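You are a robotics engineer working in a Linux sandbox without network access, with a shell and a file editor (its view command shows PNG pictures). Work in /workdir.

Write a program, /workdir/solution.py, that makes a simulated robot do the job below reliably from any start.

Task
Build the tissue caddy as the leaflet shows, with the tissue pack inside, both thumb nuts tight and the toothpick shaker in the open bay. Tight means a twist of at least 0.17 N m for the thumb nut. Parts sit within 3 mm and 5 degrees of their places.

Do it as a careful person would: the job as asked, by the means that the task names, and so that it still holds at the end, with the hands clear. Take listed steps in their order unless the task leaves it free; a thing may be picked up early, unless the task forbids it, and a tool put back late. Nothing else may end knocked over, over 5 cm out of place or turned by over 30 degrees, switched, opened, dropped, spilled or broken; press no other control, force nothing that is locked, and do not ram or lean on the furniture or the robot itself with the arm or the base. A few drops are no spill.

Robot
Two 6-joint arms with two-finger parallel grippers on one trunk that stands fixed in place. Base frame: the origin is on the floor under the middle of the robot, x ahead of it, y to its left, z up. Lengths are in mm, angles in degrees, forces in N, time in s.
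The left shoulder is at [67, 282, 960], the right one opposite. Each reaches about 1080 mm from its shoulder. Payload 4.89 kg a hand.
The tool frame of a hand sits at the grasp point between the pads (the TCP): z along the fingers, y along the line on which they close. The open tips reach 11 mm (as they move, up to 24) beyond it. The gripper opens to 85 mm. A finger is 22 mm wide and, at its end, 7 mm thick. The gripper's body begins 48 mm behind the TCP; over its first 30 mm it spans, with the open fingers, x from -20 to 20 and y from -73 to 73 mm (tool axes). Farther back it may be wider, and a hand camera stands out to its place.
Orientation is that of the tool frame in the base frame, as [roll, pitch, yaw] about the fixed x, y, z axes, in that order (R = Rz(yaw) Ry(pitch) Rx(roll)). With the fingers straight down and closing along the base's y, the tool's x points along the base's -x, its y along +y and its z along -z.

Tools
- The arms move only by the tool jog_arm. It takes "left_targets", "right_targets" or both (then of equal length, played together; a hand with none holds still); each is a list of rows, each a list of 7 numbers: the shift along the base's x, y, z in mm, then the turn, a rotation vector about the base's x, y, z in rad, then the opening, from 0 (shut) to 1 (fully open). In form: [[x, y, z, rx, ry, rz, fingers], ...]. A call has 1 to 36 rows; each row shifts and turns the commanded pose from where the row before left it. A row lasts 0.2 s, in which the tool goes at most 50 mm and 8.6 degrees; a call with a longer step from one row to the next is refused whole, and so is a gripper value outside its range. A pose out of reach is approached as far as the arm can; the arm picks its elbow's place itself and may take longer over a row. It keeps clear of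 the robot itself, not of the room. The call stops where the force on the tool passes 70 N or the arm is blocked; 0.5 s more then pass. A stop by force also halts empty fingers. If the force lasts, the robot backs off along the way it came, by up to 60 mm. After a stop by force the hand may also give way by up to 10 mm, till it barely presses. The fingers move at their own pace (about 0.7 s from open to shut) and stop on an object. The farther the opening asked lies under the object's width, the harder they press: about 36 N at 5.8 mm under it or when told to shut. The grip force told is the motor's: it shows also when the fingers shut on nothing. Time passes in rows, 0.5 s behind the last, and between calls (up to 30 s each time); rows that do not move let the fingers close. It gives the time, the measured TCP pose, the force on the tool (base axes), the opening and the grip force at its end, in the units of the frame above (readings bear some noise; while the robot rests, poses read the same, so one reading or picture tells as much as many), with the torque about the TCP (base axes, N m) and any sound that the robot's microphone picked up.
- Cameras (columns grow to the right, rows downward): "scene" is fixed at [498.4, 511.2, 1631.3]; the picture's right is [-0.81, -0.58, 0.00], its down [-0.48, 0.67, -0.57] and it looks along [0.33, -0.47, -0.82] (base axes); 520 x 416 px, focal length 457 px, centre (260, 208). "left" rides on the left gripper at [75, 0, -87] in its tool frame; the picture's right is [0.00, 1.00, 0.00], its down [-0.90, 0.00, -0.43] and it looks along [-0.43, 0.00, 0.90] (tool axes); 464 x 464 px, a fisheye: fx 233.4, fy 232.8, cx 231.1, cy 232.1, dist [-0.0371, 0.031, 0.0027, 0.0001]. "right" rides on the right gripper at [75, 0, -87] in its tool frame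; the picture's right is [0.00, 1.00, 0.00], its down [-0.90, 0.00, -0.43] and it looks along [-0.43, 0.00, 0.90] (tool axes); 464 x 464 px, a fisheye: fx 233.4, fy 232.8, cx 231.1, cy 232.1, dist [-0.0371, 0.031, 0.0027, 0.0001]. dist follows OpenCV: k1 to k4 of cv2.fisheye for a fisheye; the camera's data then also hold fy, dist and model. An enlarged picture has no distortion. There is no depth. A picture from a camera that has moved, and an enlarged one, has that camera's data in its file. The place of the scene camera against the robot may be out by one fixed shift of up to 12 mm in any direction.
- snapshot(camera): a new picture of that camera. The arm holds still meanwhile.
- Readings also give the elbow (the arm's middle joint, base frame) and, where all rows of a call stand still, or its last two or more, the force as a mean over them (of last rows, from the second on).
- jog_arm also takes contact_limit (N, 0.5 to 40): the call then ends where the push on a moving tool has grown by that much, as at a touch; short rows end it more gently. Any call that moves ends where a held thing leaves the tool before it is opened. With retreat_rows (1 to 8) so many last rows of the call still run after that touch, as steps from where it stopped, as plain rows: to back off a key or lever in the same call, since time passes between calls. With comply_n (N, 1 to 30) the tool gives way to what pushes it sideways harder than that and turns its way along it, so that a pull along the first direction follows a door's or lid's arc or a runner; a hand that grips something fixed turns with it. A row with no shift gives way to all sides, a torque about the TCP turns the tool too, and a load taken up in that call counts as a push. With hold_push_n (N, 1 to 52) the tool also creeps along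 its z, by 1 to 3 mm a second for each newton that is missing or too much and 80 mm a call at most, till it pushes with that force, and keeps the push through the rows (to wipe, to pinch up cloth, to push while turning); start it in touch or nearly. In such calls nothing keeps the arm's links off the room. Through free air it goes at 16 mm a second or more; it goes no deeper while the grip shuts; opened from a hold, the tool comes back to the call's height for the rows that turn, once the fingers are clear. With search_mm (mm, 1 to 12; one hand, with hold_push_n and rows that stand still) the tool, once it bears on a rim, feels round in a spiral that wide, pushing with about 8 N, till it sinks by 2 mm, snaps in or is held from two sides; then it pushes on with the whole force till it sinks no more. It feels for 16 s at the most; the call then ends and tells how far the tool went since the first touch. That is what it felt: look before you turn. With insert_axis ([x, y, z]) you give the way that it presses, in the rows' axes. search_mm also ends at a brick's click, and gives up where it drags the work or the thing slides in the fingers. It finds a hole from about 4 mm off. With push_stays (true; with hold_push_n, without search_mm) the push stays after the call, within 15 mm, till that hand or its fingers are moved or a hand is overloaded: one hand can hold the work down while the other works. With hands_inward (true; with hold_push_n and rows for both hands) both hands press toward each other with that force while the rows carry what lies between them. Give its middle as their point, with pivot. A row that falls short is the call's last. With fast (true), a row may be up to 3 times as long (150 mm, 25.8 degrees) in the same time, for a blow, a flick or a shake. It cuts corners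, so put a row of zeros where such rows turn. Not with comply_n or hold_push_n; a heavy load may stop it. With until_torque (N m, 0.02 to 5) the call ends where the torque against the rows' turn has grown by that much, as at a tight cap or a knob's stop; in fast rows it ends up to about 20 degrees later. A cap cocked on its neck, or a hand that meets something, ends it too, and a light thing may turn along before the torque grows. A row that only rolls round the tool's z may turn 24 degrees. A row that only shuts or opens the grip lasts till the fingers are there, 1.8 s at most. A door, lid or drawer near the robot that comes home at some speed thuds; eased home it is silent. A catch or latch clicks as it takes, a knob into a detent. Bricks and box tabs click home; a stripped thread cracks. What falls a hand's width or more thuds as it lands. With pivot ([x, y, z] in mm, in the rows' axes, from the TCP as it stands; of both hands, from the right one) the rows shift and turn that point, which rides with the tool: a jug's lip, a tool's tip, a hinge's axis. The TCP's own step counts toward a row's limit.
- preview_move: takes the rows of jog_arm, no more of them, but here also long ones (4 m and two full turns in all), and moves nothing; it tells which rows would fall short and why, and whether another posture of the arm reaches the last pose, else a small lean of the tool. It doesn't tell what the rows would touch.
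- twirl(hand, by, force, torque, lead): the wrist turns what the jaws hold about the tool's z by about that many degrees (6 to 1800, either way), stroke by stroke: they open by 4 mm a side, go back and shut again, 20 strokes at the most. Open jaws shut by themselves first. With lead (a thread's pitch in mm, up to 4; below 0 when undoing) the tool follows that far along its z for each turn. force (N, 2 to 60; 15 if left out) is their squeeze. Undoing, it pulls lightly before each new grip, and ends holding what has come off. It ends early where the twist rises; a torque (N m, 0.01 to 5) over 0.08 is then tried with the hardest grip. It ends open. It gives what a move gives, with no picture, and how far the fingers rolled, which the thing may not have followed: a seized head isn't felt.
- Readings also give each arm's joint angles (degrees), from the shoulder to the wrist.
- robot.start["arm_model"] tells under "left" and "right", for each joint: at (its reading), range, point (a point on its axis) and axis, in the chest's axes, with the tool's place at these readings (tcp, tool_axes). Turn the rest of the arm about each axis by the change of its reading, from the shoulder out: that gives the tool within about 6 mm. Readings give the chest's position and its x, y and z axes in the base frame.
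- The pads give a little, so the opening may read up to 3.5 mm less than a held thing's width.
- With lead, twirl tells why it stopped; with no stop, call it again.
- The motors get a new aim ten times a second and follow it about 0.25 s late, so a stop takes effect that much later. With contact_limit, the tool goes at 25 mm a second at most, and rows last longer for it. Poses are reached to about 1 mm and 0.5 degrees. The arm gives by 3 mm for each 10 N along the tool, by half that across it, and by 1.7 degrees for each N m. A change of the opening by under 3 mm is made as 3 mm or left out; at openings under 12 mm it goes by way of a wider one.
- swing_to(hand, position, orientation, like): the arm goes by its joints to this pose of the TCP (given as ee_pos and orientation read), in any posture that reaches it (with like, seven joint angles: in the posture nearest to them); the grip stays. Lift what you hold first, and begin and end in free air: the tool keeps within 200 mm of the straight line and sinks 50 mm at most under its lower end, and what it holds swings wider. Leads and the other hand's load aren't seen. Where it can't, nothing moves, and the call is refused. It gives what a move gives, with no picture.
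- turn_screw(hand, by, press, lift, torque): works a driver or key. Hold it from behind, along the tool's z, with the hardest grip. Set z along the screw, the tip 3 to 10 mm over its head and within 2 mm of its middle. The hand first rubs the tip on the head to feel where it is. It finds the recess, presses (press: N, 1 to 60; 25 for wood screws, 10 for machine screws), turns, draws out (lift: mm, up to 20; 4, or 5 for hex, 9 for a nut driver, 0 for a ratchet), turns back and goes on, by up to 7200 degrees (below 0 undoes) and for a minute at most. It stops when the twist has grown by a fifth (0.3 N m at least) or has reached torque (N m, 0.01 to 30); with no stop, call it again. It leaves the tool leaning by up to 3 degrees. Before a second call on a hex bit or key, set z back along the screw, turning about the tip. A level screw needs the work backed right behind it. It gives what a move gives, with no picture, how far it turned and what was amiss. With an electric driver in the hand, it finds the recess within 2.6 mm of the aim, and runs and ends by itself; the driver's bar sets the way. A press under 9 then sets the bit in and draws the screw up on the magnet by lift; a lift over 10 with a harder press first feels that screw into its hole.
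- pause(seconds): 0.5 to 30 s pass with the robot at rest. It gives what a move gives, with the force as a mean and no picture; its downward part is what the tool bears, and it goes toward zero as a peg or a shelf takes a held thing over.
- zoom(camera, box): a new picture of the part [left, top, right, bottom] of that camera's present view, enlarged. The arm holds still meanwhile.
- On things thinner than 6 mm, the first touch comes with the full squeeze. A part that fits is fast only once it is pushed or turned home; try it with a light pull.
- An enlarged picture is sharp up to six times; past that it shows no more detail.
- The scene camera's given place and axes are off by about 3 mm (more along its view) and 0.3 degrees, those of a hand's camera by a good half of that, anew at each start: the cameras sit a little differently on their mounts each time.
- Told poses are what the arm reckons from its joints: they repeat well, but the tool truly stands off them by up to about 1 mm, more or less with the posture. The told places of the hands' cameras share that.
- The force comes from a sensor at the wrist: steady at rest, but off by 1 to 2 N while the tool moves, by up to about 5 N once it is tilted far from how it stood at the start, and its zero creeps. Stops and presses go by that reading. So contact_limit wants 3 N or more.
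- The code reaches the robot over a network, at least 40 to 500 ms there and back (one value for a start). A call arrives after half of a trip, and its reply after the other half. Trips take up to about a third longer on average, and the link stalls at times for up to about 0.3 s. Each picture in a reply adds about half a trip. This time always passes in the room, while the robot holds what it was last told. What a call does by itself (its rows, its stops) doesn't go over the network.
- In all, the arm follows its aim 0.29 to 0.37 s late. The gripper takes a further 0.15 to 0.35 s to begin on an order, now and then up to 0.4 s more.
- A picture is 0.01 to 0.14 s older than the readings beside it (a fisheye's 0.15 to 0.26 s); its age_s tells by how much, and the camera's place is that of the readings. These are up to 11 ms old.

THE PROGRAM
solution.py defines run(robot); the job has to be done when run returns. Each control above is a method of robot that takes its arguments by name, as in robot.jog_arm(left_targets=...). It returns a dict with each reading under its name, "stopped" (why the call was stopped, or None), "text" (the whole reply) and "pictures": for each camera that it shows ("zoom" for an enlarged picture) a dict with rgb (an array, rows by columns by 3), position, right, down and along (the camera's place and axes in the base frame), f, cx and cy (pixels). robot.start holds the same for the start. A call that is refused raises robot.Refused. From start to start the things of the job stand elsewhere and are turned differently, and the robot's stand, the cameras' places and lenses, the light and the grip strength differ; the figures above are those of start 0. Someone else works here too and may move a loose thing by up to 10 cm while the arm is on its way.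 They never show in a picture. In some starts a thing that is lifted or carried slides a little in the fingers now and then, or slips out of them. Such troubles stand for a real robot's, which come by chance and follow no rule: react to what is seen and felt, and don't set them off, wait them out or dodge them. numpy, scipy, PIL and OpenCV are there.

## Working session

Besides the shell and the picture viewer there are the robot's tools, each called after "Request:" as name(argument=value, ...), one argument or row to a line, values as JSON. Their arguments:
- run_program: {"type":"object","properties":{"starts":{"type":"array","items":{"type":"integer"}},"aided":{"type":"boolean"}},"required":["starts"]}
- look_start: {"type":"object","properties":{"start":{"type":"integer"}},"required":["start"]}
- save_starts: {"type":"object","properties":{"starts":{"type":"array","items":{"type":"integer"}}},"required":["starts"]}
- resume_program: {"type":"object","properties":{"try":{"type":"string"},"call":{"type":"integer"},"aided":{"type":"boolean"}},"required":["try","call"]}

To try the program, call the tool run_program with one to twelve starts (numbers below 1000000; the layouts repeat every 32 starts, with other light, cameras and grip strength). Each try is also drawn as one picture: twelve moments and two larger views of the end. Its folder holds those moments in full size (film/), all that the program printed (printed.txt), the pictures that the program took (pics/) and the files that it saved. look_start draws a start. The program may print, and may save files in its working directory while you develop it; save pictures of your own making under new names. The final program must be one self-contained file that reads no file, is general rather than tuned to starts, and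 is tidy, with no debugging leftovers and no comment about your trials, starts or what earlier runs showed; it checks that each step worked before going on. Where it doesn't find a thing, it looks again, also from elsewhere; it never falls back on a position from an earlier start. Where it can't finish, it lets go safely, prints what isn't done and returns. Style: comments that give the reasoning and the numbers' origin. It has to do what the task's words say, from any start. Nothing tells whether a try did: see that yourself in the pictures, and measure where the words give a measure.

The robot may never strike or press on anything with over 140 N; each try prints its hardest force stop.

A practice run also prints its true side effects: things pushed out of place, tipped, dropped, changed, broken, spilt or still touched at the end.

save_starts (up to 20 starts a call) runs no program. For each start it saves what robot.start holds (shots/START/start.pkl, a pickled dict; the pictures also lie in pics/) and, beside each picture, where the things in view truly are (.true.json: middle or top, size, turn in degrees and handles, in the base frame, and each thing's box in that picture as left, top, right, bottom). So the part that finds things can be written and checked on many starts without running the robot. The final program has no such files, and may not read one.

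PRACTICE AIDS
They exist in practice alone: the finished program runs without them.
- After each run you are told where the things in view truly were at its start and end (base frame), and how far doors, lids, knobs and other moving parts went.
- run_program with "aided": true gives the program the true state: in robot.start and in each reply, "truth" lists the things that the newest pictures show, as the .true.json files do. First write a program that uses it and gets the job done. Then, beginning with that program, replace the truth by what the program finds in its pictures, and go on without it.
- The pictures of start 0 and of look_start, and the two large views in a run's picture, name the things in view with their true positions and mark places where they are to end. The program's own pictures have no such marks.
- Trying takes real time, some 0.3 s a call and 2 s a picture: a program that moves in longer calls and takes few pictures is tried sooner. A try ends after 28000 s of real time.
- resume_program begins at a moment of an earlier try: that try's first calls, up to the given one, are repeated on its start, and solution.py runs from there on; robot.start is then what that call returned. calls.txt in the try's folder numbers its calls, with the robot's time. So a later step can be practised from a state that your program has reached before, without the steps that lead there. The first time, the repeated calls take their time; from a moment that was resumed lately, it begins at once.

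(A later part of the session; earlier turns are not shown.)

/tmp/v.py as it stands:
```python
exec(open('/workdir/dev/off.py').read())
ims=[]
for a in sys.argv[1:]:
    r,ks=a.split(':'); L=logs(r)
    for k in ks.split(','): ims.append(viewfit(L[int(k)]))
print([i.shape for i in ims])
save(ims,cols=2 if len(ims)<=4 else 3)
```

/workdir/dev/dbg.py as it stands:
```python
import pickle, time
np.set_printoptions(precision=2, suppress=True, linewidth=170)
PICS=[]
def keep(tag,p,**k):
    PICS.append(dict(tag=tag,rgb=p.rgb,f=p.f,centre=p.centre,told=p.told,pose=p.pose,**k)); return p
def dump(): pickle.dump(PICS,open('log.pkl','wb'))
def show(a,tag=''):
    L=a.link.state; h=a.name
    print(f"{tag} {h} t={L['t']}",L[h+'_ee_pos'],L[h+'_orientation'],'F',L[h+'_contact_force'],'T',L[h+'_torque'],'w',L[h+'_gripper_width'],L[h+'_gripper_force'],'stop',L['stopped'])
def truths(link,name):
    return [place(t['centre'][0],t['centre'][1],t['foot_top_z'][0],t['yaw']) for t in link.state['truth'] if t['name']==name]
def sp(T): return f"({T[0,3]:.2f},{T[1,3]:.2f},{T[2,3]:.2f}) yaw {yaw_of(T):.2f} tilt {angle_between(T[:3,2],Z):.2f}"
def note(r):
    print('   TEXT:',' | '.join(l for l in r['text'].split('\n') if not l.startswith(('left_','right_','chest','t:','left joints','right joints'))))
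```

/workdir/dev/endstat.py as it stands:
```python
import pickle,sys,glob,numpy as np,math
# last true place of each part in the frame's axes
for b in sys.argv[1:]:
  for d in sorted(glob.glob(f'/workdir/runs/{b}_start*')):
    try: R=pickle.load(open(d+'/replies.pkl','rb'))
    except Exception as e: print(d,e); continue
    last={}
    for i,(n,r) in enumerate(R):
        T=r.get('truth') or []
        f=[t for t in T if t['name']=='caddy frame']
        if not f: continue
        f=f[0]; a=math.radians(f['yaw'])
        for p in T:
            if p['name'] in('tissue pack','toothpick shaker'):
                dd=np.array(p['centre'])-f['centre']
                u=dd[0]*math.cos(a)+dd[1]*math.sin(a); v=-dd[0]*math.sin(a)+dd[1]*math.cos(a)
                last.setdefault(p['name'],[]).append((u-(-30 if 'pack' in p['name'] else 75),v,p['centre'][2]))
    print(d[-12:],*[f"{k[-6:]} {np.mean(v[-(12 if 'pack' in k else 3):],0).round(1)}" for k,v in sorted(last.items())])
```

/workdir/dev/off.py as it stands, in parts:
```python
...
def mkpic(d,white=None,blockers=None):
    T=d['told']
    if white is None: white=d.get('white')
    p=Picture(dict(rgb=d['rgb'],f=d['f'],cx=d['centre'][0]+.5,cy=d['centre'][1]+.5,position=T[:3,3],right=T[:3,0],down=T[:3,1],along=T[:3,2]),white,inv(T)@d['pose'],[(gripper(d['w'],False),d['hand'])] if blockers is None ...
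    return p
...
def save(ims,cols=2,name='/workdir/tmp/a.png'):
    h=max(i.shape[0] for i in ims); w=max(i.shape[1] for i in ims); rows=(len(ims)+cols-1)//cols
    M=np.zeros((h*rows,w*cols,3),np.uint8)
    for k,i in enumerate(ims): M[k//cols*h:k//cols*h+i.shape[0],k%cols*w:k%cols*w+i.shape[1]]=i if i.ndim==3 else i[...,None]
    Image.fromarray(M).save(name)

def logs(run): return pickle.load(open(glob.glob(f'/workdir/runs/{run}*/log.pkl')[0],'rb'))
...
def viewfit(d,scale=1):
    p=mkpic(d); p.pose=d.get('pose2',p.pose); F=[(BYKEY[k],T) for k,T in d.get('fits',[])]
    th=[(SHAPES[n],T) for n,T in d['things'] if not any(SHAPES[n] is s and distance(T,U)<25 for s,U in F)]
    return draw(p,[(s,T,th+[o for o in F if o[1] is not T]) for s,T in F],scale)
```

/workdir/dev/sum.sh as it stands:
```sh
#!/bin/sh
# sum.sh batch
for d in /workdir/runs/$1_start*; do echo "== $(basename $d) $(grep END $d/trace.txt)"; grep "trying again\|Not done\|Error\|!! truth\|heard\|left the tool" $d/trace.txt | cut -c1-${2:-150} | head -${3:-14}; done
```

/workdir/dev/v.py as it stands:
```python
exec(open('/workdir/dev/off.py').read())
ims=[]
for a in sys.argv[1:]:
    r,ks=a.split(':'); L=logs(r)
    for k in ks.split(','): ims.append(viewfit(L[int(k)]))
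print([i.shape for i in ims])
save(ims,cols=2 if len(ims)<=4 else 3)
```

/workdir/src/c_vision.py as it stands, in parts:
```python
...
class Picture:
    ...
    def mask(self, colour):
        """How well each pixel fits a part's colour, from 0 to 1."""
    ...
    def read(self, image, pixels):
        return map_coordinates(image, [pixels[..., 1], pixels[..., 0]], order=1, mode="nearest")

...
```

Request:
run_program(
  starts=[137,160,161,162,163,164,165,166,171,172,174,175],
  aided=true,
)

```text
start 137: the program ran to its end; ended at 1124 s after 396 calls; force stops 0; side effects: none; picture: runs/032_start137/film.png
truly, at the start (base frame, mm): caddy frame middle [874.0, -11.0, 787.0], turned 107.0 degrees; cross panel middle [908.0, 174.0, 779.0], turned 30.0 degrees; cross panel middle [860.0, 257.0, 779.0], turned 30.0 degrees; cross panel middle [828.0, 312.0, 779.0], turned 30.0 degrees; long panel middle [812.0, 340.0, 779.0], turned 30.0 degrees; long panel middle [876.0, 229.0, 779.0], turned 30.0 degrees; short panel middle [892.0, 202.0, 779.0], turned 30.0 degrees; short panel middle [844.0, 285.0, 779.0], turned 30.0 degrees; tissue pack middle [780.0, -272.0, 765.0], turned -38.0 degrees; slotted lid middle [929.0, -296.0, 756.0], turned -85.0 degrees; toothpick shaker middle [649.0, 101.0, 783.0], turned -107.0 degrees; thumb nut middle [619.0, 32.0, 747.0], turned 92.0 degrees; thumb nut middle [720.0, 84.0, 747.0], turned -68.0 degrees; panel stand middle [860.0, 257.0, 753.0], turned -60.0 degrees; lid rest middle [929.0, -296.0, 746.0], turned -85.0 degrees
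truly, at the end (base frame, mm): caddy frame middle [776.0, -33.0, 787.0], turned 61.0 degrees; cross panel middle [828.0, 58.0, 787.0], turned -29.0 degrees; cross panel middle [725.0, -125.0, 787.0], turned -29.0 degrees; cross panel middle [799.0, 6.0, 787.0], turned -29.0 degrees; long panel middle [797.0, -78.0, 787.0], turned 61.0 degrees; long panel middle [727.0, -40.0, 787.0], turned 61.0 degrees; short panel middle [847.0, 14.0, 787.0], turned 61.0 degrees; short panel middle [778.0, 52.0, 787.0], turned 61.0 degrees; tissue pack middle [761.0, -59.0, 781.0], turned 61.0 degrees; slotted lid middle [762.0, -59.0, 822.0], turned 61.0 degrees; toothpick shaker middle [813.0, 33.0, 799.0], turned 47.0 degrees; thumb nut middle [763.0, 26.0, 833.0], turned -108.0 degrees; thumb nut middle [760.0, -144.0, 833.0], turned 37.0 degrees; panel stand middle [859.0, 258.0, 753.0], turned -60.0 degrees

start 160: the program ran to its end; ended at 1214 s after 409 calls; force stops 0; side effects: none; picture: runs/032_start160/film.png
truly, at the start (base frame, mm): caddy frame middle [848.0, 42.0, 787.0], turned -98.0 degrees; cross panel middle [905.0, 253.0, 779.0], turned 13.0 degrees; cross panel middle [884.0, 346.0, 779.0], turned 13.0 degrees; cross panel middle [870.0, 409.0, 779.0], turned 13.0 degrees; long panel middle [863.0, 440.0, 779.0], turned 13.0 degrees; long panel middle [891.0, 315.0, 779.0], turned 13.0 degrees; short panel middle [898.0, 284.0, 779.0], turned 13.0 degrees; short panel middle [877.0, 378.0, 779.0], turned 13.0 degrees; tissue pack middle [686.0, -110.0, 765.0], turned -141.0 degrees; slotted lid middle [875.0, -266.0, 756.0], turned -62.0 degrees; toothpick shaker middle [1000.0, 28.0, 783.0], turned 18.0 degrees; thumb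 nut middle [711.0, 244.0, 747.0], turned -73.0 degrees; thumb nut middle [946.0, -32.0, 747.0], turned -94.0 degrees; panel stand middle [884.0, 346.0, 753.0], turned -77.0 degrees; lid rest middle [875.0, -266.0, 746.0], turned -62.0 degrees
truly, at the end (base frame, mm): caddy frame middle [783.0, 53.0, 787.0], turned -75.0 degrees; cross panel middle [795.0, 9.0, 787.0], turned 15.0 degrees; cross panel middle [755.0, 154.0, 787.0], turned 15.0 degrees; cross panel middle [811.0, -48.0, 787.0], turned 15.0 degrees; long panel middle [736.0, 71.0, 787.0], turned -75.0 degrees; long panel middle [813.0, 92.0, 787.0], turned -75.0 degrees; short panel middle [764.0, -31.0, 787.0], turned -75.0 degrees; short panel middle [841.0, -8.0, 787.0], turned -75.0 degrees; tissue pack middle [774.0, 81.0, 781.0], turned -75.0 degrees; slotted lid middle [774.0, 82.0, 822.0], turned 105.0 degrees; toothpick shaker middle [803.0, -19.0, 799.0], turned 56.0 degrees; thumb nut middle [716.0, 143.0, 833.0], turned 11.0 degrees; thumb nut middle [833.0, 20.0, 833.0], turned -15.0 degrees; panel stand middle [884.0, 345.0, 753.0], turned -77.0 degrees

start 161: the program ran to its end; ended at 1609 s after 599 calls; force stops 0; side effects: none; picture: runs/032_start161/film.png
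truly, at the start (base frame, mm): caddy frame middle [879.0, -28.0, 787.0], turned -86.0 degrees; cross panel middle [871.0, 187.0, 779.0], turned -24.0 degrees; cross panel middle [910.0, 275.0, 779.0], turned -24.0 degrees; cross panel middle [936.0, 333.0, 779.0], turned -24.0 degrees; long panel middle [949.0, 362.0, 779.0], turned -24.0 degrees; long panel middle [897.0, 246.0, 779.0], turned -24.0 degrees; short panel middle [884.0, 216.0, 779.0], turned -24.0 degrees; short panel middle [923.0, 304.0, 779.0], turned -24.0 degrees; tissue pack middle [787.0, -246.0, 765.0], turned -93.0 degrees; slotted lid middle [933.0, -326.0, 756.0], turned -58.0 degrees; toothpick shaker middle [751.0, -19.0, 783.0], turned 64.0 degrees; thumb nut middle [689.0, 90.0, 747.0], turned -146.0 degrees; thumb nut middle [985.0, 17.0, 747.0], turned 95.0 degrees; panel stand middle [910.0, 275.0, 753.0], turned -114.0 degrees; lid rest middle [933.0, -326.0, 746.0], turned -58.0 degrees
truly, at the end (base frame, mm): caddy frame middle [770.0, -9.0, 787.0], turned -109.0 degrees; cross panel middle [756.0, -52.0, 787.0], turned -18.0 degrees; cross panel middle [804.0, 90.0, 787.0], turned -18.0 degrees; cross panel middle [736.0, -108.0, 787.0], turned 161.0 degrees; long panel middle [741.0, 32.0, 787.0], turned -108.0 degrees; long panel middle [817.0, 6.0, 787.0], turned -109.0 degrees; short panel middle [784.0, -92.0, 787.0], turned -109.0 degrees; short panel middle [708.0, -68.0, 787.0], turned -109.0 degrees; tissue pack middle [779.0, 19.0, 781.0], turned -109.0 degrees; slotted lid middle [779.0, 20.0, 822.0], turned 71.0 degrees; toothpick shaker middle [746.0, -80.0, 799.0], turned 144.0 degrees; thumb nut middle [765.0, 104.0, 833.0], turned -24.0 degrees; thumb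 nut middle [793.0, -64.0, 833.0], turned -140.0 degrees

start 162: the program ran to its end; ended at 1096 s after 369 calls; force stops 0; side effects: none; picture: runs/032_start162/film.png
truly, at the start (base frame, mm): caddy frame middle [840.0, -125.0, 787.0], turned 2.0 degrees; cross panel middle [866.0, 124.0, 779.0], turned 5.0 degrees; cross panel middle [857.0, 219.0, 779.0], turned 5.0 degrees; cross panel middle [851.0, 283.0, 779.0], turned 5.0 degrees; long panel middle [848.0, 315.0, 779.0], turned 5.0 degrees; long panel middle [860.0, 187.0, 779.0], turned 5.0 degrees; short panel middle [863.0, 156.0, 779.0], turned 5.0 degrees; short panel middle [854.0, 251.0, 779.0], turned 5.0 degrees; tissue pack middle [717.0, -331.0, 765.0], turned 147.0 degrees; slotted lid middle [850.0, -369.0, 756.0], turned -90.0 degrees; toothpick shaker middle [669.0, 266.0, 783.0], turned 66.0 degrees; thumb nut middle [685.0, -93.0, 747.0], turned 150.0 degrees; thumb nut middle [679.0, -149.0, 747.0], turned -26.0 degrees; lid rest middle [850.0, -369.0, 746.0], turned -90.0 degrees; black tray middle [215.0, 830.0, 755.0], turned 0.0 degrees
truly, at the end (base frame, mm): caddy frame middle [741.0, 16.0, 787.0], turned 1.0 degrees; cross panel middle [636.0, 14.0, 787.0], turned -89.0 degrees; cross panel middle [846.0, 17.0, 787.0], turned -89.0 degrees; long panel middle [712.0, -25.0, 787.0], turned 1.0 degrees; long panel middle [710.0, 55.0, 787.0], turned 1.0 degrees; short panel middle [816.0, -23.0, 787.0], turned 1.0 degrees; short panel middle [815.0, 57.0, 787.0], turned 1.0 degrees; tissue pack middle [710.0, 16.0, 781.0], turned -179.0 degrees; slotted lid middle [711.0, 15.0, 822.0], turned 1.0 degrees; toothpick shaker middle [816.0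, 17.0, 799.0], turned 59.0 degrees; thumb nut middle [636.0, -26.0, 833.0], turned -121.0 degrees; thumb nut middle [785.0, 57.0, 833.0], turned 77.0 degrees; lid rest middle [850.0, -369.0, 746.0], turned -90.0 degrees

start 163: the program ran to its end; ended at 1176 s after 423 calls; force stops 0; side effects: none; picture: runs/032_start163/film.png
truly, at the start (base frame, mm): caddy frame middle [861.0, -48.0, 787.0], turned -90.0 degrees; cross panel middle [889.0, 132.0, 779.0], turned -16.0 degrees; cross panel middle [914.0, 225.0, 779.0], turned -16.0 degrees; cross panel middle [932.0, 286.0, 779.0], turned -16.0 degrees; long panel middle [940.0, 317.0, 779.0], turned -16.0 degrees; long panel middle [906.0, 194.0, 779.0], turned -16.0 degrees; short panel middle [897.0, 163.0, 779.0], turned -16.0 degrees; short panel middle [923.0, 256.0, 779.0], turned -16.0 degrees; tissue pack middle [734.0, -257.0, 765.0], turned -127.0 degrees; slotted lid middle [895.0, -273.0, 756.0], turned -88.0 degrees; toothpick shaker middle [698.0, 126.0, 783.0], turned 93.0 degrees; thumb nut middle [742.0, -52.0, 747.0], turned 128.0 degrees; thumb nut middle [750.0, -156.0, 747.0], turned 8.0 degrees; lid rest middle [895.0, -273.0, 746.0], turned -88.0 degrees; panel stand middle [914.0, 225.0, 753.0], turned -106.0 degrees
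truly, at the end (base frame, mm): caddy frame middle [763.0, 32.0, 787.0], turned -66.0 degrees; cross panel middle [720.0, 128.0, 787.0], turned 24.0 degrees; cross panel middle [781.0, -9.0, 787.0], turned 24.0 degrees; cross panel middle [806.0, -63.0, 787.0], turned 24.0 degrees; long panel middle [787.0, 76.0, 787.0], turned -66.0 degrees; long panel middle [714.0, 44.0, 787.0], turned -66.0 degrees; short panel middle [830.0, -20.0, 787.0], turned -66.0 degrees; short panel middle [757.0, -52.0, 787.0], turned -66.0 degrees; tissue pack middle [747.0, 58.0, 781.0], turned -66.0 degrees; slotted lid middle [750.0, 60.0, 822.0], turned 114.0 degrees; toothpick shaker middle [794.0, -36.0, 799.0], turned 50.0 degrees; thumb nut middle [817.0, 8.0, 833.0], turned -133.0 degrees; thumb nut middle [683.0, 111.0, 833.0], turned 142.0 degrees

start 164: the program ran to its end; ended at 1919 s after 655 calls; force stops 0; side effects: tc shaker on the floor; picture: runs/032_start164/film.png
truly, at the start (base frame, mm): caddy frame middle [910.0, -130.0, 787.0], turned -125.0 degrees; cross panel middle [852.0, 71.0, 779.0], turned -4.0 degrees; cross panel middle [859.0, 167.0, 779.0], turned -4.0 degrees; cross panel middle [864.0, 231.0, 779.0], turned -4.0 degrees; long panel middle [866.0, 263.0, 779.0], turned -4.0 degrees; long panel middle [856.0, 135.0, 779.0], turned -4.0 degrees; short panel middle [854.0, 103.0, 779.0], turned -4.0 degrees; short panel middle [861.0, 199.0, 779.0], turned -4.0 degrees; tissue pack middle [758.0, -360.0, 765.0], turned -21.0 degrees; slotted lid middle [960.0, -388.0, 756.0], turned -61.0 degrees; toothpick shaker middle [706.0, -65.0, 783.0], turned 128.0 degrees; thumb nut middle [704.0, -194.0, 747.0], turned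 -124.0 degrees; thumb nut middle [1000.0, 29.0, 747.0], turned -177.0 degrees; panel stand middle [859.0, 167.0, 753.0], turned -94.0 degrees; lid rest middle [960.0, -388.0, 746.0], turned -61.0 degrees
truly, at the end (base frame, mm): caddy frame middle [722.0, -22.0, 787.0], turned -84.0 degrees; cross panel middle [728.0, -67.0, 787.0], turned 7.0 degrees; cross panel middle [712.0, 82.0, 787.0], turned 6.0 degrees; cross panel middle [734.0, -127.0, 787.0], turned 6.0 degrees; long panel middle [680.0, 2.0, 787.0], turned -84.0 degrees; long panel middle [759.0, 12.0, 787.0], turned -84.0 degrees; short panel middle [691.0, -102.0, 787.0], turned -84.0 degrees; short panel middle [770.0, -93.0, 787.0], turned -84.0 degrees; tissue pack middle [720.0, 7.0, 781.0], turned 96.0 degrees; slotted lid middle [720.0, 8.0, 822.0], turned 97.0 degrees; toothpick shaker middle [275.0, 140.0, 20.0], turned -66.0 degrees; thumb nut middle [767.0, -63.0, 833.0], turned -63.0 degrees; thumb nut middle [671.0, 78.0, 833.0], turned -134.0 degrees

start 165: the program ran to its end; ended at 1125 s after 353 calls; force stops 0; side effects: none; picture: runs/032_start165/film.png
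truly, at the start (base frame, mm): caddy frame middle [811.0, -102.0, 787.0], turned -175.0 degrees; cross panel middle [802.0, 86.0, 779.0], turned 9.0 degrees; cross panel middle [787.0, 181.0, 779.0], turned 9.0 degrees; cross panel middle [777.0, 244.0, 779.0], turned 9.0 degrees; long panel middle [772.0, 276.0, 779.0], turned 9.0 degrees; long panel middle [792.0, 149.0, 779.0], turned 9.0 degrees; short panel middle [797.0, 118.0, 779.0], turned 9.0 degrees; short panel middle [782.0, 213.0, 779.0], turned 9.0 degrees; tissue pack middle [733.0, -320.0, 765.0], turned -42.0 degrees; slotted lid middle [892.0, -280.0, 756.0], turned -89.0 degrees; toothpick shaker middle [953.0, 265.0, 783.0], turned 91.0 degrees; thumb nut middle [794.0, 18.0, 747.0], turned 115.0 degrees; thumb nut middle [650.0, -208.0, 747.0], turned -87.0 degrees; panel stand middle [787.0, 181.0, 753.0], turned -81.0 degrees; lid rest middle [892.0, -280.0, 746.0], turned -89.0 degrees
truly, at the end (base frame, mm): caddy frame middle [699.0, -46.0, 787.0], turned 114.0 degrees; cross panel middle [682.0, -5.0, 787.0], turned 24.0 degrees; cross panel middle [742.0, -142.0, 787.0], turned 24.0 degrees; cross panel middle [657.0, 50.0, 787.0], turned 24.0 degrees; long panel middle [748.0, -57.0, 787.0], turned -66.0 degrees; long panel middle [675.0, -89.0, 787.0], turned -66.0 degrees; short panel middle [705.0, 38.0, 787.0], turned -66.0 degrees; short panel middle [632.0, 6.0, 787.0], turned -66.0 degrees; tissue pack middle [711.0, -73.0, 781.0], turned -66.0 degrees; slotted lid middle [712.0, -73.0, 822.0], turned -66.0 degrees; toothpick shaker middle [669.0, 22.0, 799.0], turned 71.0 degrees; thumb nut middle [644.0, -21.0, 833.0], turned -146.0 degrees; thumb nut middle [779.0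, -125.0, 833.0], turned 38.0 degrees; panel stand middle [787.0, 180.0, 753.0], turned -81.0 degrees

start 166: the program ran to its end; ended at 1293 s after 426 calls; force stops 0; side effects: none; picture: runs/032_start166/film.png
truly, at the start (base frame, mm): caddy frame middle [880.0, -64.0, 787.0], turned -91.0 degrees; cross panel middle [907.0, 143.0, 779.0], turned -2.0 degrees; cross panel middle [911.0, 239.0, 779.0], turned -2.0 degrees; cross panel middle [913.0, 303.0, 779.0], turned -2.0 degrees; long panel middle [914.0, 335.0, 779.0], turned -2.0 degrees; long panel middle [910.0, 207.0, 779.0], turned -2.0 degrees; short panel middle [909.0, 175.0, 779.0], turned -2.0 degrees; short panel middle [912.0, 271.0, 779.0], turned -2.0 degrees; tissue pack middle [736.0, -49.0, 765.0], turned 58.0 degrees; slotted lid middle [881.0, -355.0, 756.0], turned -120.0 degrees; toothpick shaker middle [653.0, -205.0, 783.0], turned 18.0 degrees; thumb nut middle [671.0, 125.0, 747.0], turned -155.0 degrees; thumb nut middle [983.0, -195.0, 747.0], turned 70.0 degrees; panel stand middle [911.0, 239.0, 753.0], turned -92.0 degrees; lid rest middle [881.0, -355.0, 746.0], turned -120.0 degrees
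truly, at the end (base frame, mm): caddy frame middle [761.0, -5.0, 787.0], turned -97.0 degrees; cross panel middle [756.0, -50.0, 787.0], turned -8.0 degrees; cross panel middle [775.0, 99.0, 787.0], turned -7.0 degrees; cross panel middle [747.0, -109.0, 787.0], turned -7.0 degrees; long panel middle [725.0, 29.0, 787.0], turned -97.0 degrees; long panel middle [805.0, 19.0, 787.0], turned -97.0 degrees; short panel middle [712.0, -74.0, 787.0], turned -97.0 degrees; short panel middle [791.0, -85.0, 787.0], turned -97.0 degrees; tissue pack middle [765.0, 25.0, 781.0], turned -97.0 degrees; slotted lid middle [765.0, 25.0, 822.0], turned -98.0 degrees; toothpick shaker middle [751.0, -79.0, 799.0], turned 107.0 degrees; thumb nut middle [735.0, 104.0, 833.0], turned -29.0 degrees; thumb nut middle [795.0, -55.0, 833.0], turned -174.0 degrees; lid rest middle [882.0, -355.0, 746.0], turned -120.0 degrees

start 171: the program ran to its end; ended at 1068 s after 399 calls; force stops 0; side effects: none; picture: runs/032_start171/film.png
truly, at the start (base frame, mm): caddy frame middle [860.0, -37.0, 787.0], turned -104.0 degrees; cross panel middle [824.0, 185.0, 779.0], turned 4.0 degrees; cross panel middle [817.0, 280.0, 779.0], turned 4.0 degrees; cross panel middle [812.0, 344.0, 779.0], turned 4.0 degrees; long panel middle [810.0, 376.0, 779.0], turned 4.0 degrees; long panel middle [819.0, 248.0, 779.0], turned 4.0 degrees; short panel middle [822.0, 216.0, 779.0], turned 4.0 degrees; short panel middle [815.0, 312.0, 779.0], turned 4.0 degrees; tissue pack middle [690.0, -245.0, 765.0], turned -137.0 degrees; slotted lid middle [847.0, -313.0, 756.0], turned -105.0 degrees; toothpick shaker middle [967.0, 142.0, 783.0], turned 45.0 degrees;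 thumb nut middle [671.0, 30.0, 747.0], turned -31.0 degrees; thumb nut middle [1006.0, -211.0, 747.0], turned 177.0 degrees; panel stand middle [817.0, 280.0, 753.0], turned -86.0 degrees; lid rest middle [847.0, -313.0, 746.0], turned -105.0 degrees
truly, at the end (base frame, mm): caddy frame middle [771.0, -28.0, 787.0], turned -121.0 degrees; cross panel middle [749.0, -67.0, 787.0], turned -31.0 degrees; cross panel middle [826.0, 61.0, 787.0], turned -31.0 degrees; cross panel middle [717.0, -118.0, 787.0], turned -31.0 degrees; long panel middle [821.0, -23.0, 787.0], turned 59.0 degrees; long panel middle [753.0, 18.0, 787.0], turned 59.0 degrees; short panel middle [699.0, -71.0, 787.0], turned 59.0 degrees; short panel middle [766.0, -113.0, 787.0], turned 59.0 degrees; tissue pack middle [787.0, -3.0, 781.0], turned -121.0 degrees; slotted lid middle [787.0, -3.0, 822.0], turned -121.0 degrees; toothpick shaker middle [734.0, -93.0, 799.0], turned 178.0 degrees; thumb nut middle [782.0, -87.0, 833.0], turned 52.0 degrees; thumb nut middle [791.0, 82.0, 833.0], turned -21.0 degrees; panel stand middle [817.0, 279.0, 753.0], turned -86.0 degrees; lid rest middle [847.0, -313.0, 746.0], turned -105.0 degrees

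start 172: the program ran to its end; ended at 1287 s after 431 calls; force stops 0; side effects: none; picture: runs/032_start172/film.png
truly, at the start (base frame, mm): caddy frame middle [820.0, -103.0, 787.0], turned -87.0 degrees; cross panel middle [781.0, 142.0, 779.0], turned -37.0 degrees; cross panel middle [838.0, 219.0, 779.0], turned -37.0 degrees; cross panel middle [876.0, 271.0, 779.0], turned -37.0 degrees; long panel middle [895.0, 296.0, 779.0], turned -37.0 degrees; long panel middle [819.0, 194.0, 779.0], turned -37.0 degrees; short panel middle [800.0, 168.0, 779.0], turned -37.0 degrees; short panel middle [857.0, 245.0, 779.0], turned -37.0 degrees; tissue pack middle [754.0, -409.0, 765.0], turned -160.0 degrees; slotted lid middle [895.0, -334.0, 756.0], turned -95.0 degrees; toothpick shaker middle [648.0, 78.0, 783.0], turned -32.0 degrees; thumb nut middle [714.0, -12.0, 747.0], turned 134.0 degrees; thumb nut middle [934.0, 1.0, 747.0], turned -52.0 degrees; panel stand middle [838.0, 219.0, 753.0], turned -127.0 degrees; lid rest middle [895.0, -334.0, 746.0], turned -95.0 degrees
truly, at the end (base frame, mm): caddy frame middle [750.0, -54.0, 787.0], turned -120.0 degrees; cross panel middle [729.0, -93.0, 787.0], turned -30.0 degrees; cross panel middle [803.0, 37.0, 787.0], turned -30.0 degrees; cross panel middle [698.0, -145.0, 787.0], turned -30.0 degrees; long panel middle [800.0, -48.0, 787.0], turned 60.0 degrees; long panel middle [731.0, -8.0, 787.0], turned 60.0 degrees; short panel middle [679.0, -99.0, 787.0], turned -120.0 degrees; short panel middle [748.0, -139.0, 787.0], turned -120.0 degrees; tissue pack middle [766.0, -29.0, 781.0], turned -120.0 degrees; slotted lid middle [765.0, -28.0, 822.0], turned -120.0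 degrees; toothpick shaker middle [714.0, -119.0, 799.0], turned -155.0 degrees; thumb nut middle [768.0, 57.0, 833.0], turned -172.0 degrees; thumb nut middle [763.0, -113.0, 833.0], turned -6.0 degrees; panel stand middle [838.0, 219.0, 753.0], turned -127.0 degrees

start 174: the program ran to its end; ended at 1037 s after 368 calls; force stops 0; side effects: none; picture: runs/032_start174/film.png
truly, at the start (base frame, mm): caddy frame middle [882.0, -8.0, 787.0], turned -85.0 degrees; cross panel middle [849.0, 169.0, 779.0], turned 1.0 degrees; cross panel middle [848.0, 265.0, 779.0], turned 1.0 degrees; cross panel middle [847.0, 329.0, 779.0], turned 1.0 degrees; long panel middle [847.0, 361.0, 779.0], turned 1.0 degrees; long panel middle [848.0, 233.0, 779.0], turned 1.0 degrees; short panel middle [849.0, 201.0, 779.0], turned 1.0 degrees; short panel middle [848.0, 297.0, 779.0], turned 1.0 degrees; tissue pack middle [726.0, -265.0, 765.0], turned 165.0 degrees; slotted lid middle [899.0, -282.0, 756.0], turned -76.0 degrees; toothpick shaker middle [718.0, -43.0, 783.0], turned -10.0 degrees; thumb nut middle [736.0, 166.0, 747.0], turned 168.0 degrees; thumb nut middle [683.0, 17.0, 747.0], turned -23.0 degrees; panel stand middle [848.0, 265.0, 753.0], turned -89.0 degrees; lid rest middle [899.0, -282.0, 746.0], turned -76.0 degrees
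truly, at the end (base frame, mm): caddy frame middle [776.0, -21.0, 787.0], turned -115.0 degrees; cross panel middle [758.0, -62.0, 787.0], turned -25.0 degrees; cross panel middle [821.0, 74.0, 787.0], turned -25.0 degrees; cross panel middle [732.0, -115.0, 787.0], turned -25.0 degrees; long panel middle [753.0, 24.0, 787.0], turned 65.0 degrees; long panel middle [825.0, -11.0, 787.0], turned 65.0 degrees; short panel middle [708.0, -72.0, 787.0], turned -115.0 degrees; short panel middle [780.0, -106.0, 787.0], turned -115.0 degrees; tissue pack middle [789.0, 7.0, 781.0], turned -115.0 degrees; slotted lid middle [790.0, 7.0, 822.0], turned 65.0 degrees; toothpick shaker middle [745.0, -89.0, 799.0], turned -41.0 degrees; thumb nut middle [793.0, -78.0, 833.0], turned -109.0 degrees; thumb nut middle [785.0, 91.0, 833.0], turned 83.0 degrees; panel stand middle [848.0, 264.0, 753.0], turned -89.0 degrees

start 175: the program ran to its end; ended at 1080 s after 395 calls; force stops 0; side effects: none; picture: runs/032_start175/film.png
truly, at the start (base frame, mm): caddy frame middle [910.0, 27.0, 787.0], turned 97.0 degrees; cross panel middle [668.0, 215.0, 779.0], turned -32.0 degrees; cross panel middle [720.0, 296.0, 779.0], turned -32.0 degrees; cross panel middle [754.0, 350.0, 779.0], turned -32.0 degrees; long panel middle [771.0, 377.0, 779.0], turned -32.0 degrees; long panel middle [702.0, 269.0, 779.0], turned -32.0 degrees; short panel middle [685.0, 242.0, 779.0], turned -32.0 degrees; short panel middle [737.0, 323.0, 779.0], turned -32.0 degrees; tissue pack middle [758.0, -260.0, 765.0], turned 69.0 degrees; slotted lid middle [926.0, -218.0, 756.0], turned -121.0 degrees; toothpick shaker middle [719.0, -114.0, 783.0], turned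 128.0 degrees; thumb nut middle [746.0, 63.0, 747.0], turned -89.0 degrees; thumb nut middle [788.0, 50.0, 747.0], turned 175.0 degrees; panel stand middle [720.0, 296.0, 753.0], turned -122.0 degrees; lid rest middle [926.0, -218.0, 746.0], turned -121.0 degrees
truly, at the end (base frame, mm): caddy frame middle [781.0, 45.0, 787.0], turned 106.0 degrees; cross panel middle [770.0, 88.0, 787.0], turned 16.0 degrees; cross panel middle [811.0, -56.0, 787.0], turned 16.0 degrees; cross panel middle [753.0, 145.0, 787.0], turned 16.0 degrees; long panel middle [828.0, 27.0, 787.0], turned -74.0 degrees; long panel middle [752.0, 5.0, 787.0], turned -74.0 degrees; short panel middle [722.0, 105.0, 787.0], turned -74.0 degrees; short panel middle [799.0, 127.0, 787.0], turned -74.0 degrees; tissue pack middle [789.0, 15.0, 781.0], turned 107.0 degrees; slotted lid middle [790.0, 16.0, 822.0], turned -74.0 degrees; toothpick shaker middle [761.0, 117.0, 799.0], turned -150.0 degrees; thumb nut middle [730.0, 77.0, 833.0], turned 32.0 degrees; thumb nut middle [849.0, -45.0, 833.0], turned -80.0 degrees; panel stand middle [719.0, 296.0, 753.0], turned -122.0 degrees
```

```bash
cd /workdir; dev/sum.sh 032 170 12; python3 dev/endstat.py 032
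```

```text
== 032_start137 END [396 1124s] 99 pictures, cpu 27
      !! truth rack [860. 257. 753.] yaw -60.0 tilt 0 off [-5.89 11.09  0.  ] -0
trying again: the cross panel doesn't go home
      !! truth long panel [795. -79. 795.] yaw 60.0 tilt 0 off [ 0.02 -1.78 -5.86] 0
      !! truth long panel [726. -37. 882.] yaw 60.0 tilt 0 off [ 0.24 -0.53 -6.13] 0
      !! truth long panel [726. -38. 882.] yaw 60.0 tilt 0 off [ 0.24 -1.53 -6.13] 0
      !! truth short panel [849.  13. 881.] yaw 59.0 tilt 1 off [ 0.56 -0.26 -6.75] -0
trying again: the short panel isn't seen in its place
== 032_start160 END [409 1214s] 102 pictures, cpu 30
== 032_start161 END [599 1609s] 164 pictures, cpu 54
trying again: not found: rack
trying again: not found: rack
trying again: not found: rack
trying again: the cross panel doesn't go home
      !! truth cross panel [751. 420. 942.] yaw 0.0 tilt 0 off [ 0.46  0.22 -8.47] 0
      !! truth cross panel [755. -50. 879.] yaw -19.0 tilt 0 off [ 0.43  0.37 -8.57] -0
    [256 573s] jog_arm >> stopped in row 5 (left hand): the held thing left the tool; the commanded pose is now the measured one
trying again: the left arm was stopped: stopped in row 5 (left hand): the held thing left the tool; the commanded pose is now the measured one
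      !! truth cross panel [934. 334. 779.] yaw -24.0 tilt 0 off [  -0.9     1.51 -119.72] -0
    [276 617s] jog_arm >> heard: thud | stopped in row 14 (left hand): the held thing left the tool; the commanded pose is now the measured one
trying again: the left arm was stopped: stopped in row 14 (left hand): the held thing left the tool; the commanded pose is now the measured one
      !! truth cross panel [834. 140. 742.] yaw -20.0 tilt 90 off [ 29.82  49.51 -44.75] -1
== 032_start162 END [369 1096s] 93 pictures, cpu 24
== 032_start163 END [423 1176s] 105 pictures, cpu 36
      !! truth cross panel [889. 132. 779.] yaw -16.0 tilt 0 off [-2.45  1.23  7.06] -0
      !! truth cross panel [914. 225. 779.] yaw -16.0 tilt 0 off [-3.41  1.81  7.  ] -0
      !! truth cross panel [932. 286. 779.] yaw -16.0 tilt 0 off [-2.72  1.2   6.96] -0
      !! truth long panel [940. 317. 779.] yaw -16.0 tilt 0 off [-3.38  1.39  6.94] -0
      !! truth long panel [906. 194. 779.] yaw -16.0 tilt 0 off [-2.76  1.62  7.02] -0
      !! truth short panel [897. 163. 779.] yaw -16.0 tilt 0 off [-3.1   1.43  7.04] -0
      !! truth short panel [923. 256. 779.] yaw -16.0 tilt 0 off [-3.07  2.    6.98] -0
      !! truth cross panel [889. 133. 779.] yaw -16.0 tilt 0 off [-0.87  0.86  6.83] -1
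      !! truth cross panel [915. 225. 779.] yaw -16.0 tilt 0 off [-2.41  1.81  7.  ] -0
      !! truth cross panel [932. 287. 779.] yaw -16.0 tilt 0 off [-2.72  2.2   6.96] -0
      !! truth long panel [940. 318. 779.] yaw -16.0 tilt 0 off [-3.38  2.39  6.94] -0
      !! truth long panel [906. 195. 779.] yaw -16.0 tilt 0 off [-2.76  2.62  7.02] -0
== 032_start164 END [655 1919s] 190 pictures, cpu 46
    [117 300s] jog_arm >> stopped in row 5 (left hand): the held thing left the tool; the commanded pose is now the measured one
trying again: the left arm was stopped: stopped in row 5 (left hand): the held thing left the tool; the commanded pose is now the measured one
      !! truth cross panel [852.  71. 779.] yaw -4.0 tilt 0 off [   2.27    0.43 -119.31] -0
trying again: the tissue pack isn't seen in its place
    [346 846s] jog_arm >> stopped in row 18 (right hand): the held thing left the tool; the commanded pose is now the measured one
trying again: the right hand lost what it held
      !! truth lid [716.   7. 822.] yaw 96.0 tilt 0 off [-1.05 -1.05 -7.78] -0
    [460 1436s] jog_arm >> heard: thud | stopped in row 12 (left hand): the held thing left the tool; the commanded pose is now the measured one
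trying again: the left arm was stopped: stopped in row 12 (left hand): the held thing left the tool; the commanded pose is now the measured one
      !! truth shaker [275. 140.  20.] yaw -66.0 tilt 90 off [-437.14   45.71 -892.5 ] 0
trying again: the shaker is lost
trying again: the shaker is lost
== 032_start165 END [353 1124s] 91 pictures, cpu 23
== 032_start166 END [426 1293s] 104 pictures, cpu 33
== 032_start171 END [399 1068s] 98 pictures, cpu 30
== 032_start172 END [431 1287s] 115 pictures, cpu 56
      !! truth thumb nut [865.  65. 747.] yaw -69.0 tilt 0 off [-69.75  62.99  -0.5 ] 0
trying again: the thumb nut isn't where it was
== 032_start174 END [368 1037s] 98 pictures, cpu 30
== 032_start175 END [395 1080s] 105 pictures, cpu 37
032_start137 e pack [-0.00e+00  5.00e-01  7.81e+02] shaker [ 7.00e-01 -4.00e-01  7.99e+02]
032_start160 e pack [ 6.00e-01 -1.40e+00  7.81e+02] shaker [-3.00e-01  7.00e-01  7.99e+02]
032_start161 e pack [ 6.00e-01 -6.00e-01  7.81e+02] shaker [-1.00e-01  4.00e-01  7.99e+02]
032_start162 e pack [-1.00e+00  5.00e-01  7.81e+02] shaker [ 0.00e+00 -3.00e-01  7.99e+02]
032_start163 e pack [-3.00e-01 -4.00e+00  7.81e+02] shaker [-3.00e-01  7.00e-01  7.99e+02]
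032_start164 e pack [  0.9   1.  781. ] shaker [-282.8 -427.6   20. ]
032_start165 e pack [5.00e-01 0.00e+00 7.81e+02] shaker [-7.00e-01 -3.00e-01  7.99e+02]
032_start166 e pack [-3.00e-01  3.00e-01  7.81e+02] shaker [-3.00e-01 -9.00e-01  7.99e+02]
032_start171 e pack [3.00e-01 8.00e-01 7.81e+02] shaker [-2.00e-01  1.80e+00  7.99e+02]
032_start172 e pack [3.00e-01 1.40e+00 7.81e+02] shaker [-7.00e-01  1.30e+00  7.99e+02]
032_start174 e pack [-9.00e-01 -1.00e-01  7.81e+02] shaker [-3.00e-01  6.00e-01  7.99e+02]
032_start175 e pack [-1.00e+00  6.00e-01  7.81e+02] shaker [-3.00e-01 -6.00e-01  7.99e+02]
```

```bash
cd /workdir; for d in runs/0{2,3}*_start*; do [ -f $d/trace.txt ] && grep -A14 "left the tool; the\|^INJECTED" $d/trace.txt | grep -v "^--" | awk -v d=$(basename $d) '/>>.*left the tool/{f=1} f&&/!! truth (shaker|thumb)/{print d,$0;f=0}'; done | cut -c1-150; grep -B12 -A3 "460 1436s" runs/032_start164/trace.txt | cut -c1-200
```

```text
021_start33       !! truth thumb nut [637. 212. 833.] yaw 39.0 tilt 0 off [  -6.44  -24.47 -117.33] 0
021_start33       !! truth thumb nut [611. 157.   9.] yaw 89.0 tilt 172 off [-377.29  142.39 -738.5 ] 0
022_start34       !! truth thumb nut [ 720. -311.  747.] yaw 139.0 tilt 0 off [   9.55   43.37 -206.9 ] 0
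022_start34       !! truth thumb nut [ 728. -155.  747.] yaw 43.0 tilt 180 off [ -19.29   31.72 -128.5 ] 0
022_start36       !! truth thumb nut [869. -50. 747.] yaw 153.0 tilt 0 off [  14.47   10.53 -127.87] 0
022_start43       !! truth thumb nut [ 903. -170.  747.] yaw -41.0 tilt 180 off [ -56.83   25.82 -128.81] 0
022_start43       !! truth thumb nut [ 763. -191.  747.] yaw 79.0 tilt 180 off [  -9.81  -27.57 -151.21] 0
023_start3       !! truth shaker [745. 129. 760.] yaw 89.0 tilt 90 off [  50.58   -3.75 -152.9 ] 0
025_start67       !! truth thumb nut [621. -69. 747.] yaw 6.0 tilt 180 off [ -49.61  -28.18 -129.5 ] 0
025_start69       !! truth thumb nut [ 650. -214.  747.] yaw -99.0 tilt 0 off [  1.03  -3.16 -24.51] 0
025_start72       !! truth shaker [ 733. -214.  760.] yaw -8.0 tilt 90 off [ 24.19  36.01 -49.1 ] 0
029_start77       !! truth thumb nut [ 669. -287.  747.] yaw 176.0 tilt 0 off [  0.23  -1.74 -24.  ] 0
029_start78       !! truth thumb nut [724. 140. 747.] yaw 132.0 tilt 0 off [ 39.04 119.43  -0.5 ] 0
030_start110       !! truth thumb nut [683.  16. 747.] yaw -39.0 tilt 0 off [  0.05   0.61 -24.7 ] 0
030_start98       !! truth shaker [722. 271. 760.] yaw 93.0 tilt 90 off [  54.57    3.71 -149.8 ] 0
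031_start128       !! truth thumb nut [929.  -2. 747.] yaw 140.0 tilt 180 off [ -20.11   31.18 -103.1 ] 0
031_start135       !! truth thumb nut [667. -47. 747.] yaw -77.0 tilt 0 off [   0.52    1.78 -103.7 ] 0
032_start164       !! truth shaker [275. 140.  20.] yaw -66.0 tilt 90 off [-437.14   45.71 -892.5 ] 0
    [443 1316s] twirl >> fingers rolled: 1050.0 | strokes: 7
  [444 1317s] opening 33.0 right [767.4, -62.4, 854.4] [-179.4, 0.7, 47.6] F [0.1, -0.3, -0.1] T [0.01, 0.03, 0.04] w 34.7 0.1
    [446 1381s] twirl >> fingers rolled: 900.0 | strokes: 6
  [447 1383s] opening 33.0 right [766.7, -62.7, 851.8] [179.6, 0.6, 47.5] F [-0.2, -0.3, -0.4] T [0.01, 0.01, 0.04] w 34.7 0.1
    [449 1409s] twirl >> fingers rolled: 49.0 | strokes: 2 | stopped: the twist at the wrist rose to the torque asked for
  [450 1410s] opening 33.0 right [767.4, -62.4, 853.8] [179.7, 0.0, -139.9] F [-0.1, -0.1, -0.2] T [-0.01, 0.02, 0.04] w 34.7 0.0
[451 1412s] fit shaker 
[451 1412s] stand_up shaker
   grasp shaker   47.0   left [706.1  180.35 817.92] (-22.18144524721191, array([ 0.,  0., -0.])) goal (728.08,-96.39,756.00) yaw -84.40 tilt 0.00
      best green103 p[116] 0.85 n45 d [-1.49  0.65  0.5  -0.02 -0.01  1.27]
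  [457 1430s] opening 33.0 left [705.1, 180.7, 817.9] [-180.0, 0.1, 158.2] F [-0.3, 1.9, 0.6] T [-0.23, -0.08, 0.0] w 39.7 18.7
      best green103 p[117] 0.86 n50 d [ 0.7  -0.55  0.   -0.   -0.    0.48]
    [460 1436s] jog_arm >> heard: thud | stopped in row 12 (left hand): the held thing left the tool; the commanded pose is now the measured one
trying again: the left arm was stopped: stopped in row 12 (left hand): the held thing left the tool; the commanded pose is now the measured one
[460 1436s] recover 
  [461 1438s] opening 43.7 right [519.7, -400.0, 1000.6] [-179.7, 0.1, -180.0] F [0.2, -0.6, -0.6] T [0.05, 0.06, 0.04] w 43.5 0.1
[461 1438s] find_again frame
      !! truth shaker [275. 140.  20.] yaw -66.0 tilt 90 off [-437.14   45.71 -892.5 ] 0
```

```bash
cd /workdir; head -60 runs/032_start161/trace.txt | cut -c1-170; head -16 runs/032_start163/trace.txt | cut -c1-170; python3 dev/v.py 032_start161:0,2,4 032_start163:2,3 032_start161:6
```

```text
[0 0s] survey 
      locate walnut273 p[0, 1] ['877,-28,741,-88 s0.89 0.60', '877,-28,741,-88 s0.89 0.60', '877,-28,741,92 s0.84 0.52']
      locate walnut194 p[0, 1] ['937,-326,752,122 s0.86 0.57', '937,-326,752,122 s0.59 0.57']
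      locate black251 p[0, 1] []
      locate blue131 p[0, 1] ['791,-246,740,87 s0.48 0.62']
      locate green103 p[0, 1] []
      locate brass36 p[0, 1] ['686,89,740,-5 s0.76 0.63', '684,90,740,-12 s0.65 0.61', '983,13,740,-25 s0.45 0.77']
      locate brass36 p[0, 1] ['983,13,740,-25 s0.45 0.77', '983,13,740,27 s0.44 0.77']
      locate black251 p[2, 3] []
      locate green103 p[2, 3] ['748,-21,740,-20 s0.93 0.53', '749,-22,740,15 s0.90 0.51']
      locate black251 p[4, 5] []
      locate black251 p[6, 7] []
trying again: not found: rack
[24 54s] recover 
[24 54s] find_again frame
      best walnut273 p[8, 9] 0.93 n480 d [ 3.19  0.8   1.45  0.01 -0.04  2.3 ]
   found (880.17,-27.31,740.00) yaw -85.60 tilt 0.00
[28 62s] survey 
      locate black251 p[10, 11] []
      locate black251 p[12, 13] []
      locate black251 p[14, 15] []
      locate black251 p[16, 17] []
trying again: not found: rack
[52 115s] recover 
[52 115s] find_again frame
      best walnut273 p[18, 19] 0.91 n469 d [ 0.02  0.51  1.63  0.01 -0.03 -0.11]
   found (880.16,-26.81,740.00) yaw -85.71 tilt 0.00
[56 124s] survey 
      locate black251 p[20, 21] []
      locate black251 p[22, 23] []
      locate black251 p[24, 25] []
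      locate black251 p[26, 27] []
trying again: not found: rack
[80 177s] recover 
[80 177s] find_again frame
      best walnut273 p[28, 29] 0.91 n471 d [-0.06  0.49  1.59  0.01 -0.03 -0.01]
   found (880.08,-26.33,740.00) yaw -85.72 tilt 0.00
[84 186s] survey 
      locate black251 p[30, 31] []
      locate black251 p[32, 33] []
      locate black251 p[34, 35] []
      locate black251 p[36, 37] ['907,273,740,-24 s0.37 0.42']
[108 240s] read_rack 
      best black251 p[38, 39] 0.67 n190 d [-1.07  0.73 -1.08 -0.    0.03  0.12]
      best pine273 p[38, 39] 0.90 n354 d [-0.34  0.1   1.01 -0.02  0.04 -0.04]
[113 250s] calibrate 
      fit walnut273 p[40, 41, 42, 43] 0.95 n1006 d [-0.74 -1.44  0.03 -0.02 -0.05  0.11] [ 0.35 -1.58  1.41  0.17 -0.01  0.07]
      fit walnut273 p[44, 45, 46, 47] 0.93 n959 d [-1.45  0.17 -0.01 -0.02  0.01  0.06] [ 0.72  1.21  0.84 -0.23  0.19 -0.17]
   mount [ 0.72  1.21  0.84 -0.23  0.19 -0.17] [ 0.35 -1.58  1.41  0.17 -0.01  0.07] (877.85,-27.57,740.00) yaw -85.54 tilt 0.00
[131 289s] bring_frame 
[131 289s] set_aside shaker 
   grasp shaker   right [747.82 -21.39 817.92] (9.664595051501838, array([ 0., -0.,  0.])) goal (685.00,-200.00,740.00) yaw -20.34 tilt 0.00
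      best green103 p[48] 0.80 n43 d [ 3.06  2.58  0.66 -0.   -0.02  1.19]
  [137 305s] opening 33.0 right [751.4, -18.9, 817.8] [-179.9, -0.1, -170.1] F [-0.9, 0.4, -0.4] T [-0.04, -0.11, 0.0] w 39.1 21.0
      best green103 p[49] 0.76 n44 d [-1.17 -0.33  0.    0.   -0.    0.25]
    [141 313s] jog_arm >> stopped in row 10 (right hand): TOUCH
  [141 313s] lower right 29.0 -> 26.3 right [687.9, -199.6, 817.6] [-179.9, -0.1, -170.1] F [-1.0, -0.2, -0.2] T [0.04, -0.13, 0.0] w 39.1 20.6
  [142 314s] opening 56.0 right [687.9, -199.6, 817.6] [-179.9, 0.0, -170.1] F [-0.8, -0.2, -0.7] T [0.03, -0.1, 0.0] w 55.9 0.0
[144 317s] find_again shaker
      best green103 p[50, 51] 0.71 n96 d [ 2.53  0.38 -0.41  0.    0.01  0.02]
[0 0s] survey 
      locate walnut273 p[0, 1] ['861,-45,739,-90 s0.94 0.85', '861,-45,739,91 s0.89 0.76', '861,-45,739,-90 s0.75 0.85']
      locate walnut194 p[0, 1] ['894,-270,751,91 s0.82 0.72', '894,-270,751,91 s0.62 0.71', '1055,-244,751,75 s0.62 0.43']
      locate black251 p[0, 1] ['915,227,741,-16 s0.66 0.56']
      locate blue131 p[0, 1] ['735,-255,740,53 s0.38 0.77']
      locate green103 p[0, 1] ['696,128,740,-14 s0.92 0.47', '696,128,740,-14 s0.91 0.47']
      locate brass36 p[0, 1] ['750,-152,740,29 s0.58 0.77', '750,-152,740,-25 s0.54 0.75', '744,-48,740,9 s0.54 0.73']
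      locate brass36 p[0, 1] ['744,-48,740,9 s0.54 0.73', '744,-48,740,-8 s0.53 0.74']
[6 10s] read_rack 
      best black251 p[2, 3] 0.42 n118 d [ 1.49 -5.37 -0.96  0.01  0.02  0.12]
      best pine273 p[2, 3] 0.96 n375 d [ 0.48 -0.54 -5.79  0.02 -0.04 -0.01]
[11 23s] calibrate 
      !! truth cross panel [889. 132. 779.] yaw -16.0 tilt 0 off [-2.45  1.23  7.06] -0
      !! truth cross panel [914. 225. 779.] yaw -16.0 tilt 0 off [-3.41  1.81  7.  ] -0
      !! truth cross panel [932. 286. 779.] yaw -16.0 tilt 0 off [-2.72  1.2   6.96] -0
      !! truth long panel [940. 317. 779.] yaw -16.0 tilt 0 off [-3.38  1.39  6.94] -0Traceback (most recent call last):
  File "/workdir/dev/v.py", line 5, in <module>
    for k in ks.split(','): ims.append(viewfit(L[int(k)]))
                                       ~~~~~~~^^^^^^^^^^^
  File "<string>", line 38, in viewfit
KeyError: 'pine273'
```

View /workdir/tmp/a.png

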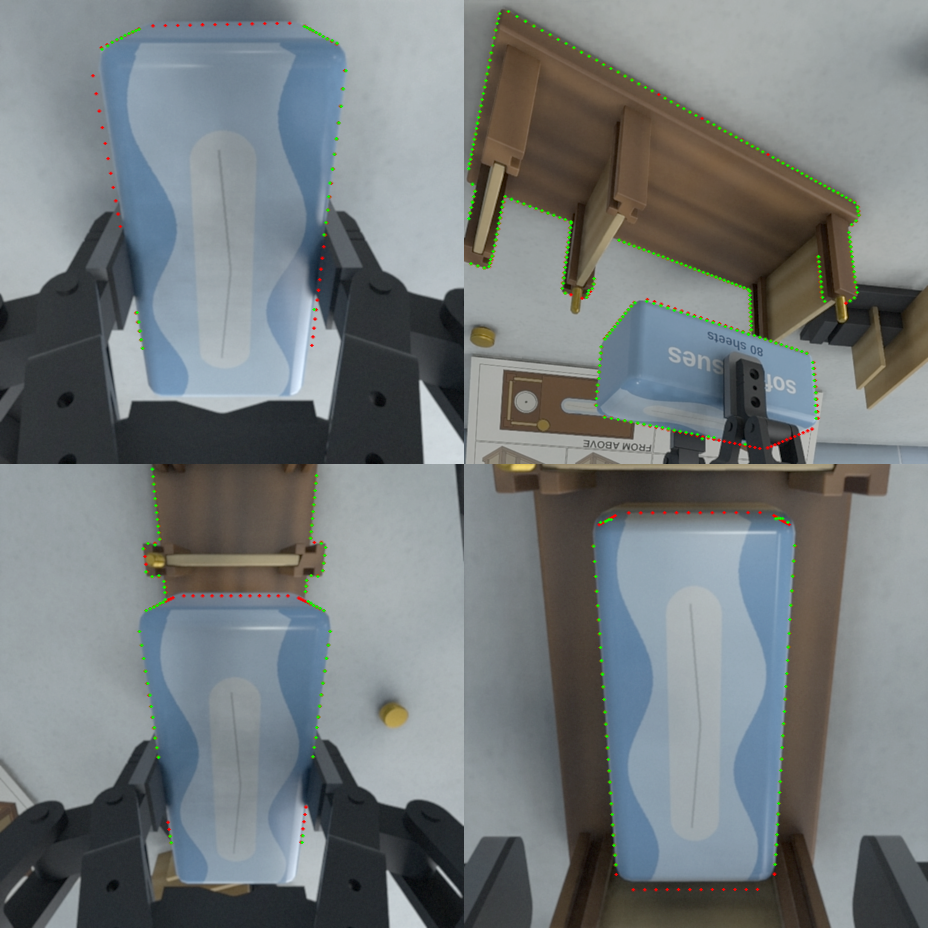

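```bash
cd /workdir; sed -i "s/for k,T in d.get('fits',\[\])\]/for k,T in d.get('fits',[]) if k in BYKEY]/" dev/off.py; cat > tmp/q.py <<'E'
exec(open('/workdir/dev/off.py').read())
ims=[]
L=logs('032_start161')
for k in (0,4):
    p=mkpic(L[k]); ims+= [p.rgb,(p.mask('black')*255).astype(np.uint8)]
L=logs('032_start163')
ims+=[L[2]['rgb'],L[3]['rgb']]
save(ims,3)
E
python3 tmp/q.py
```

```text
(no output)
```

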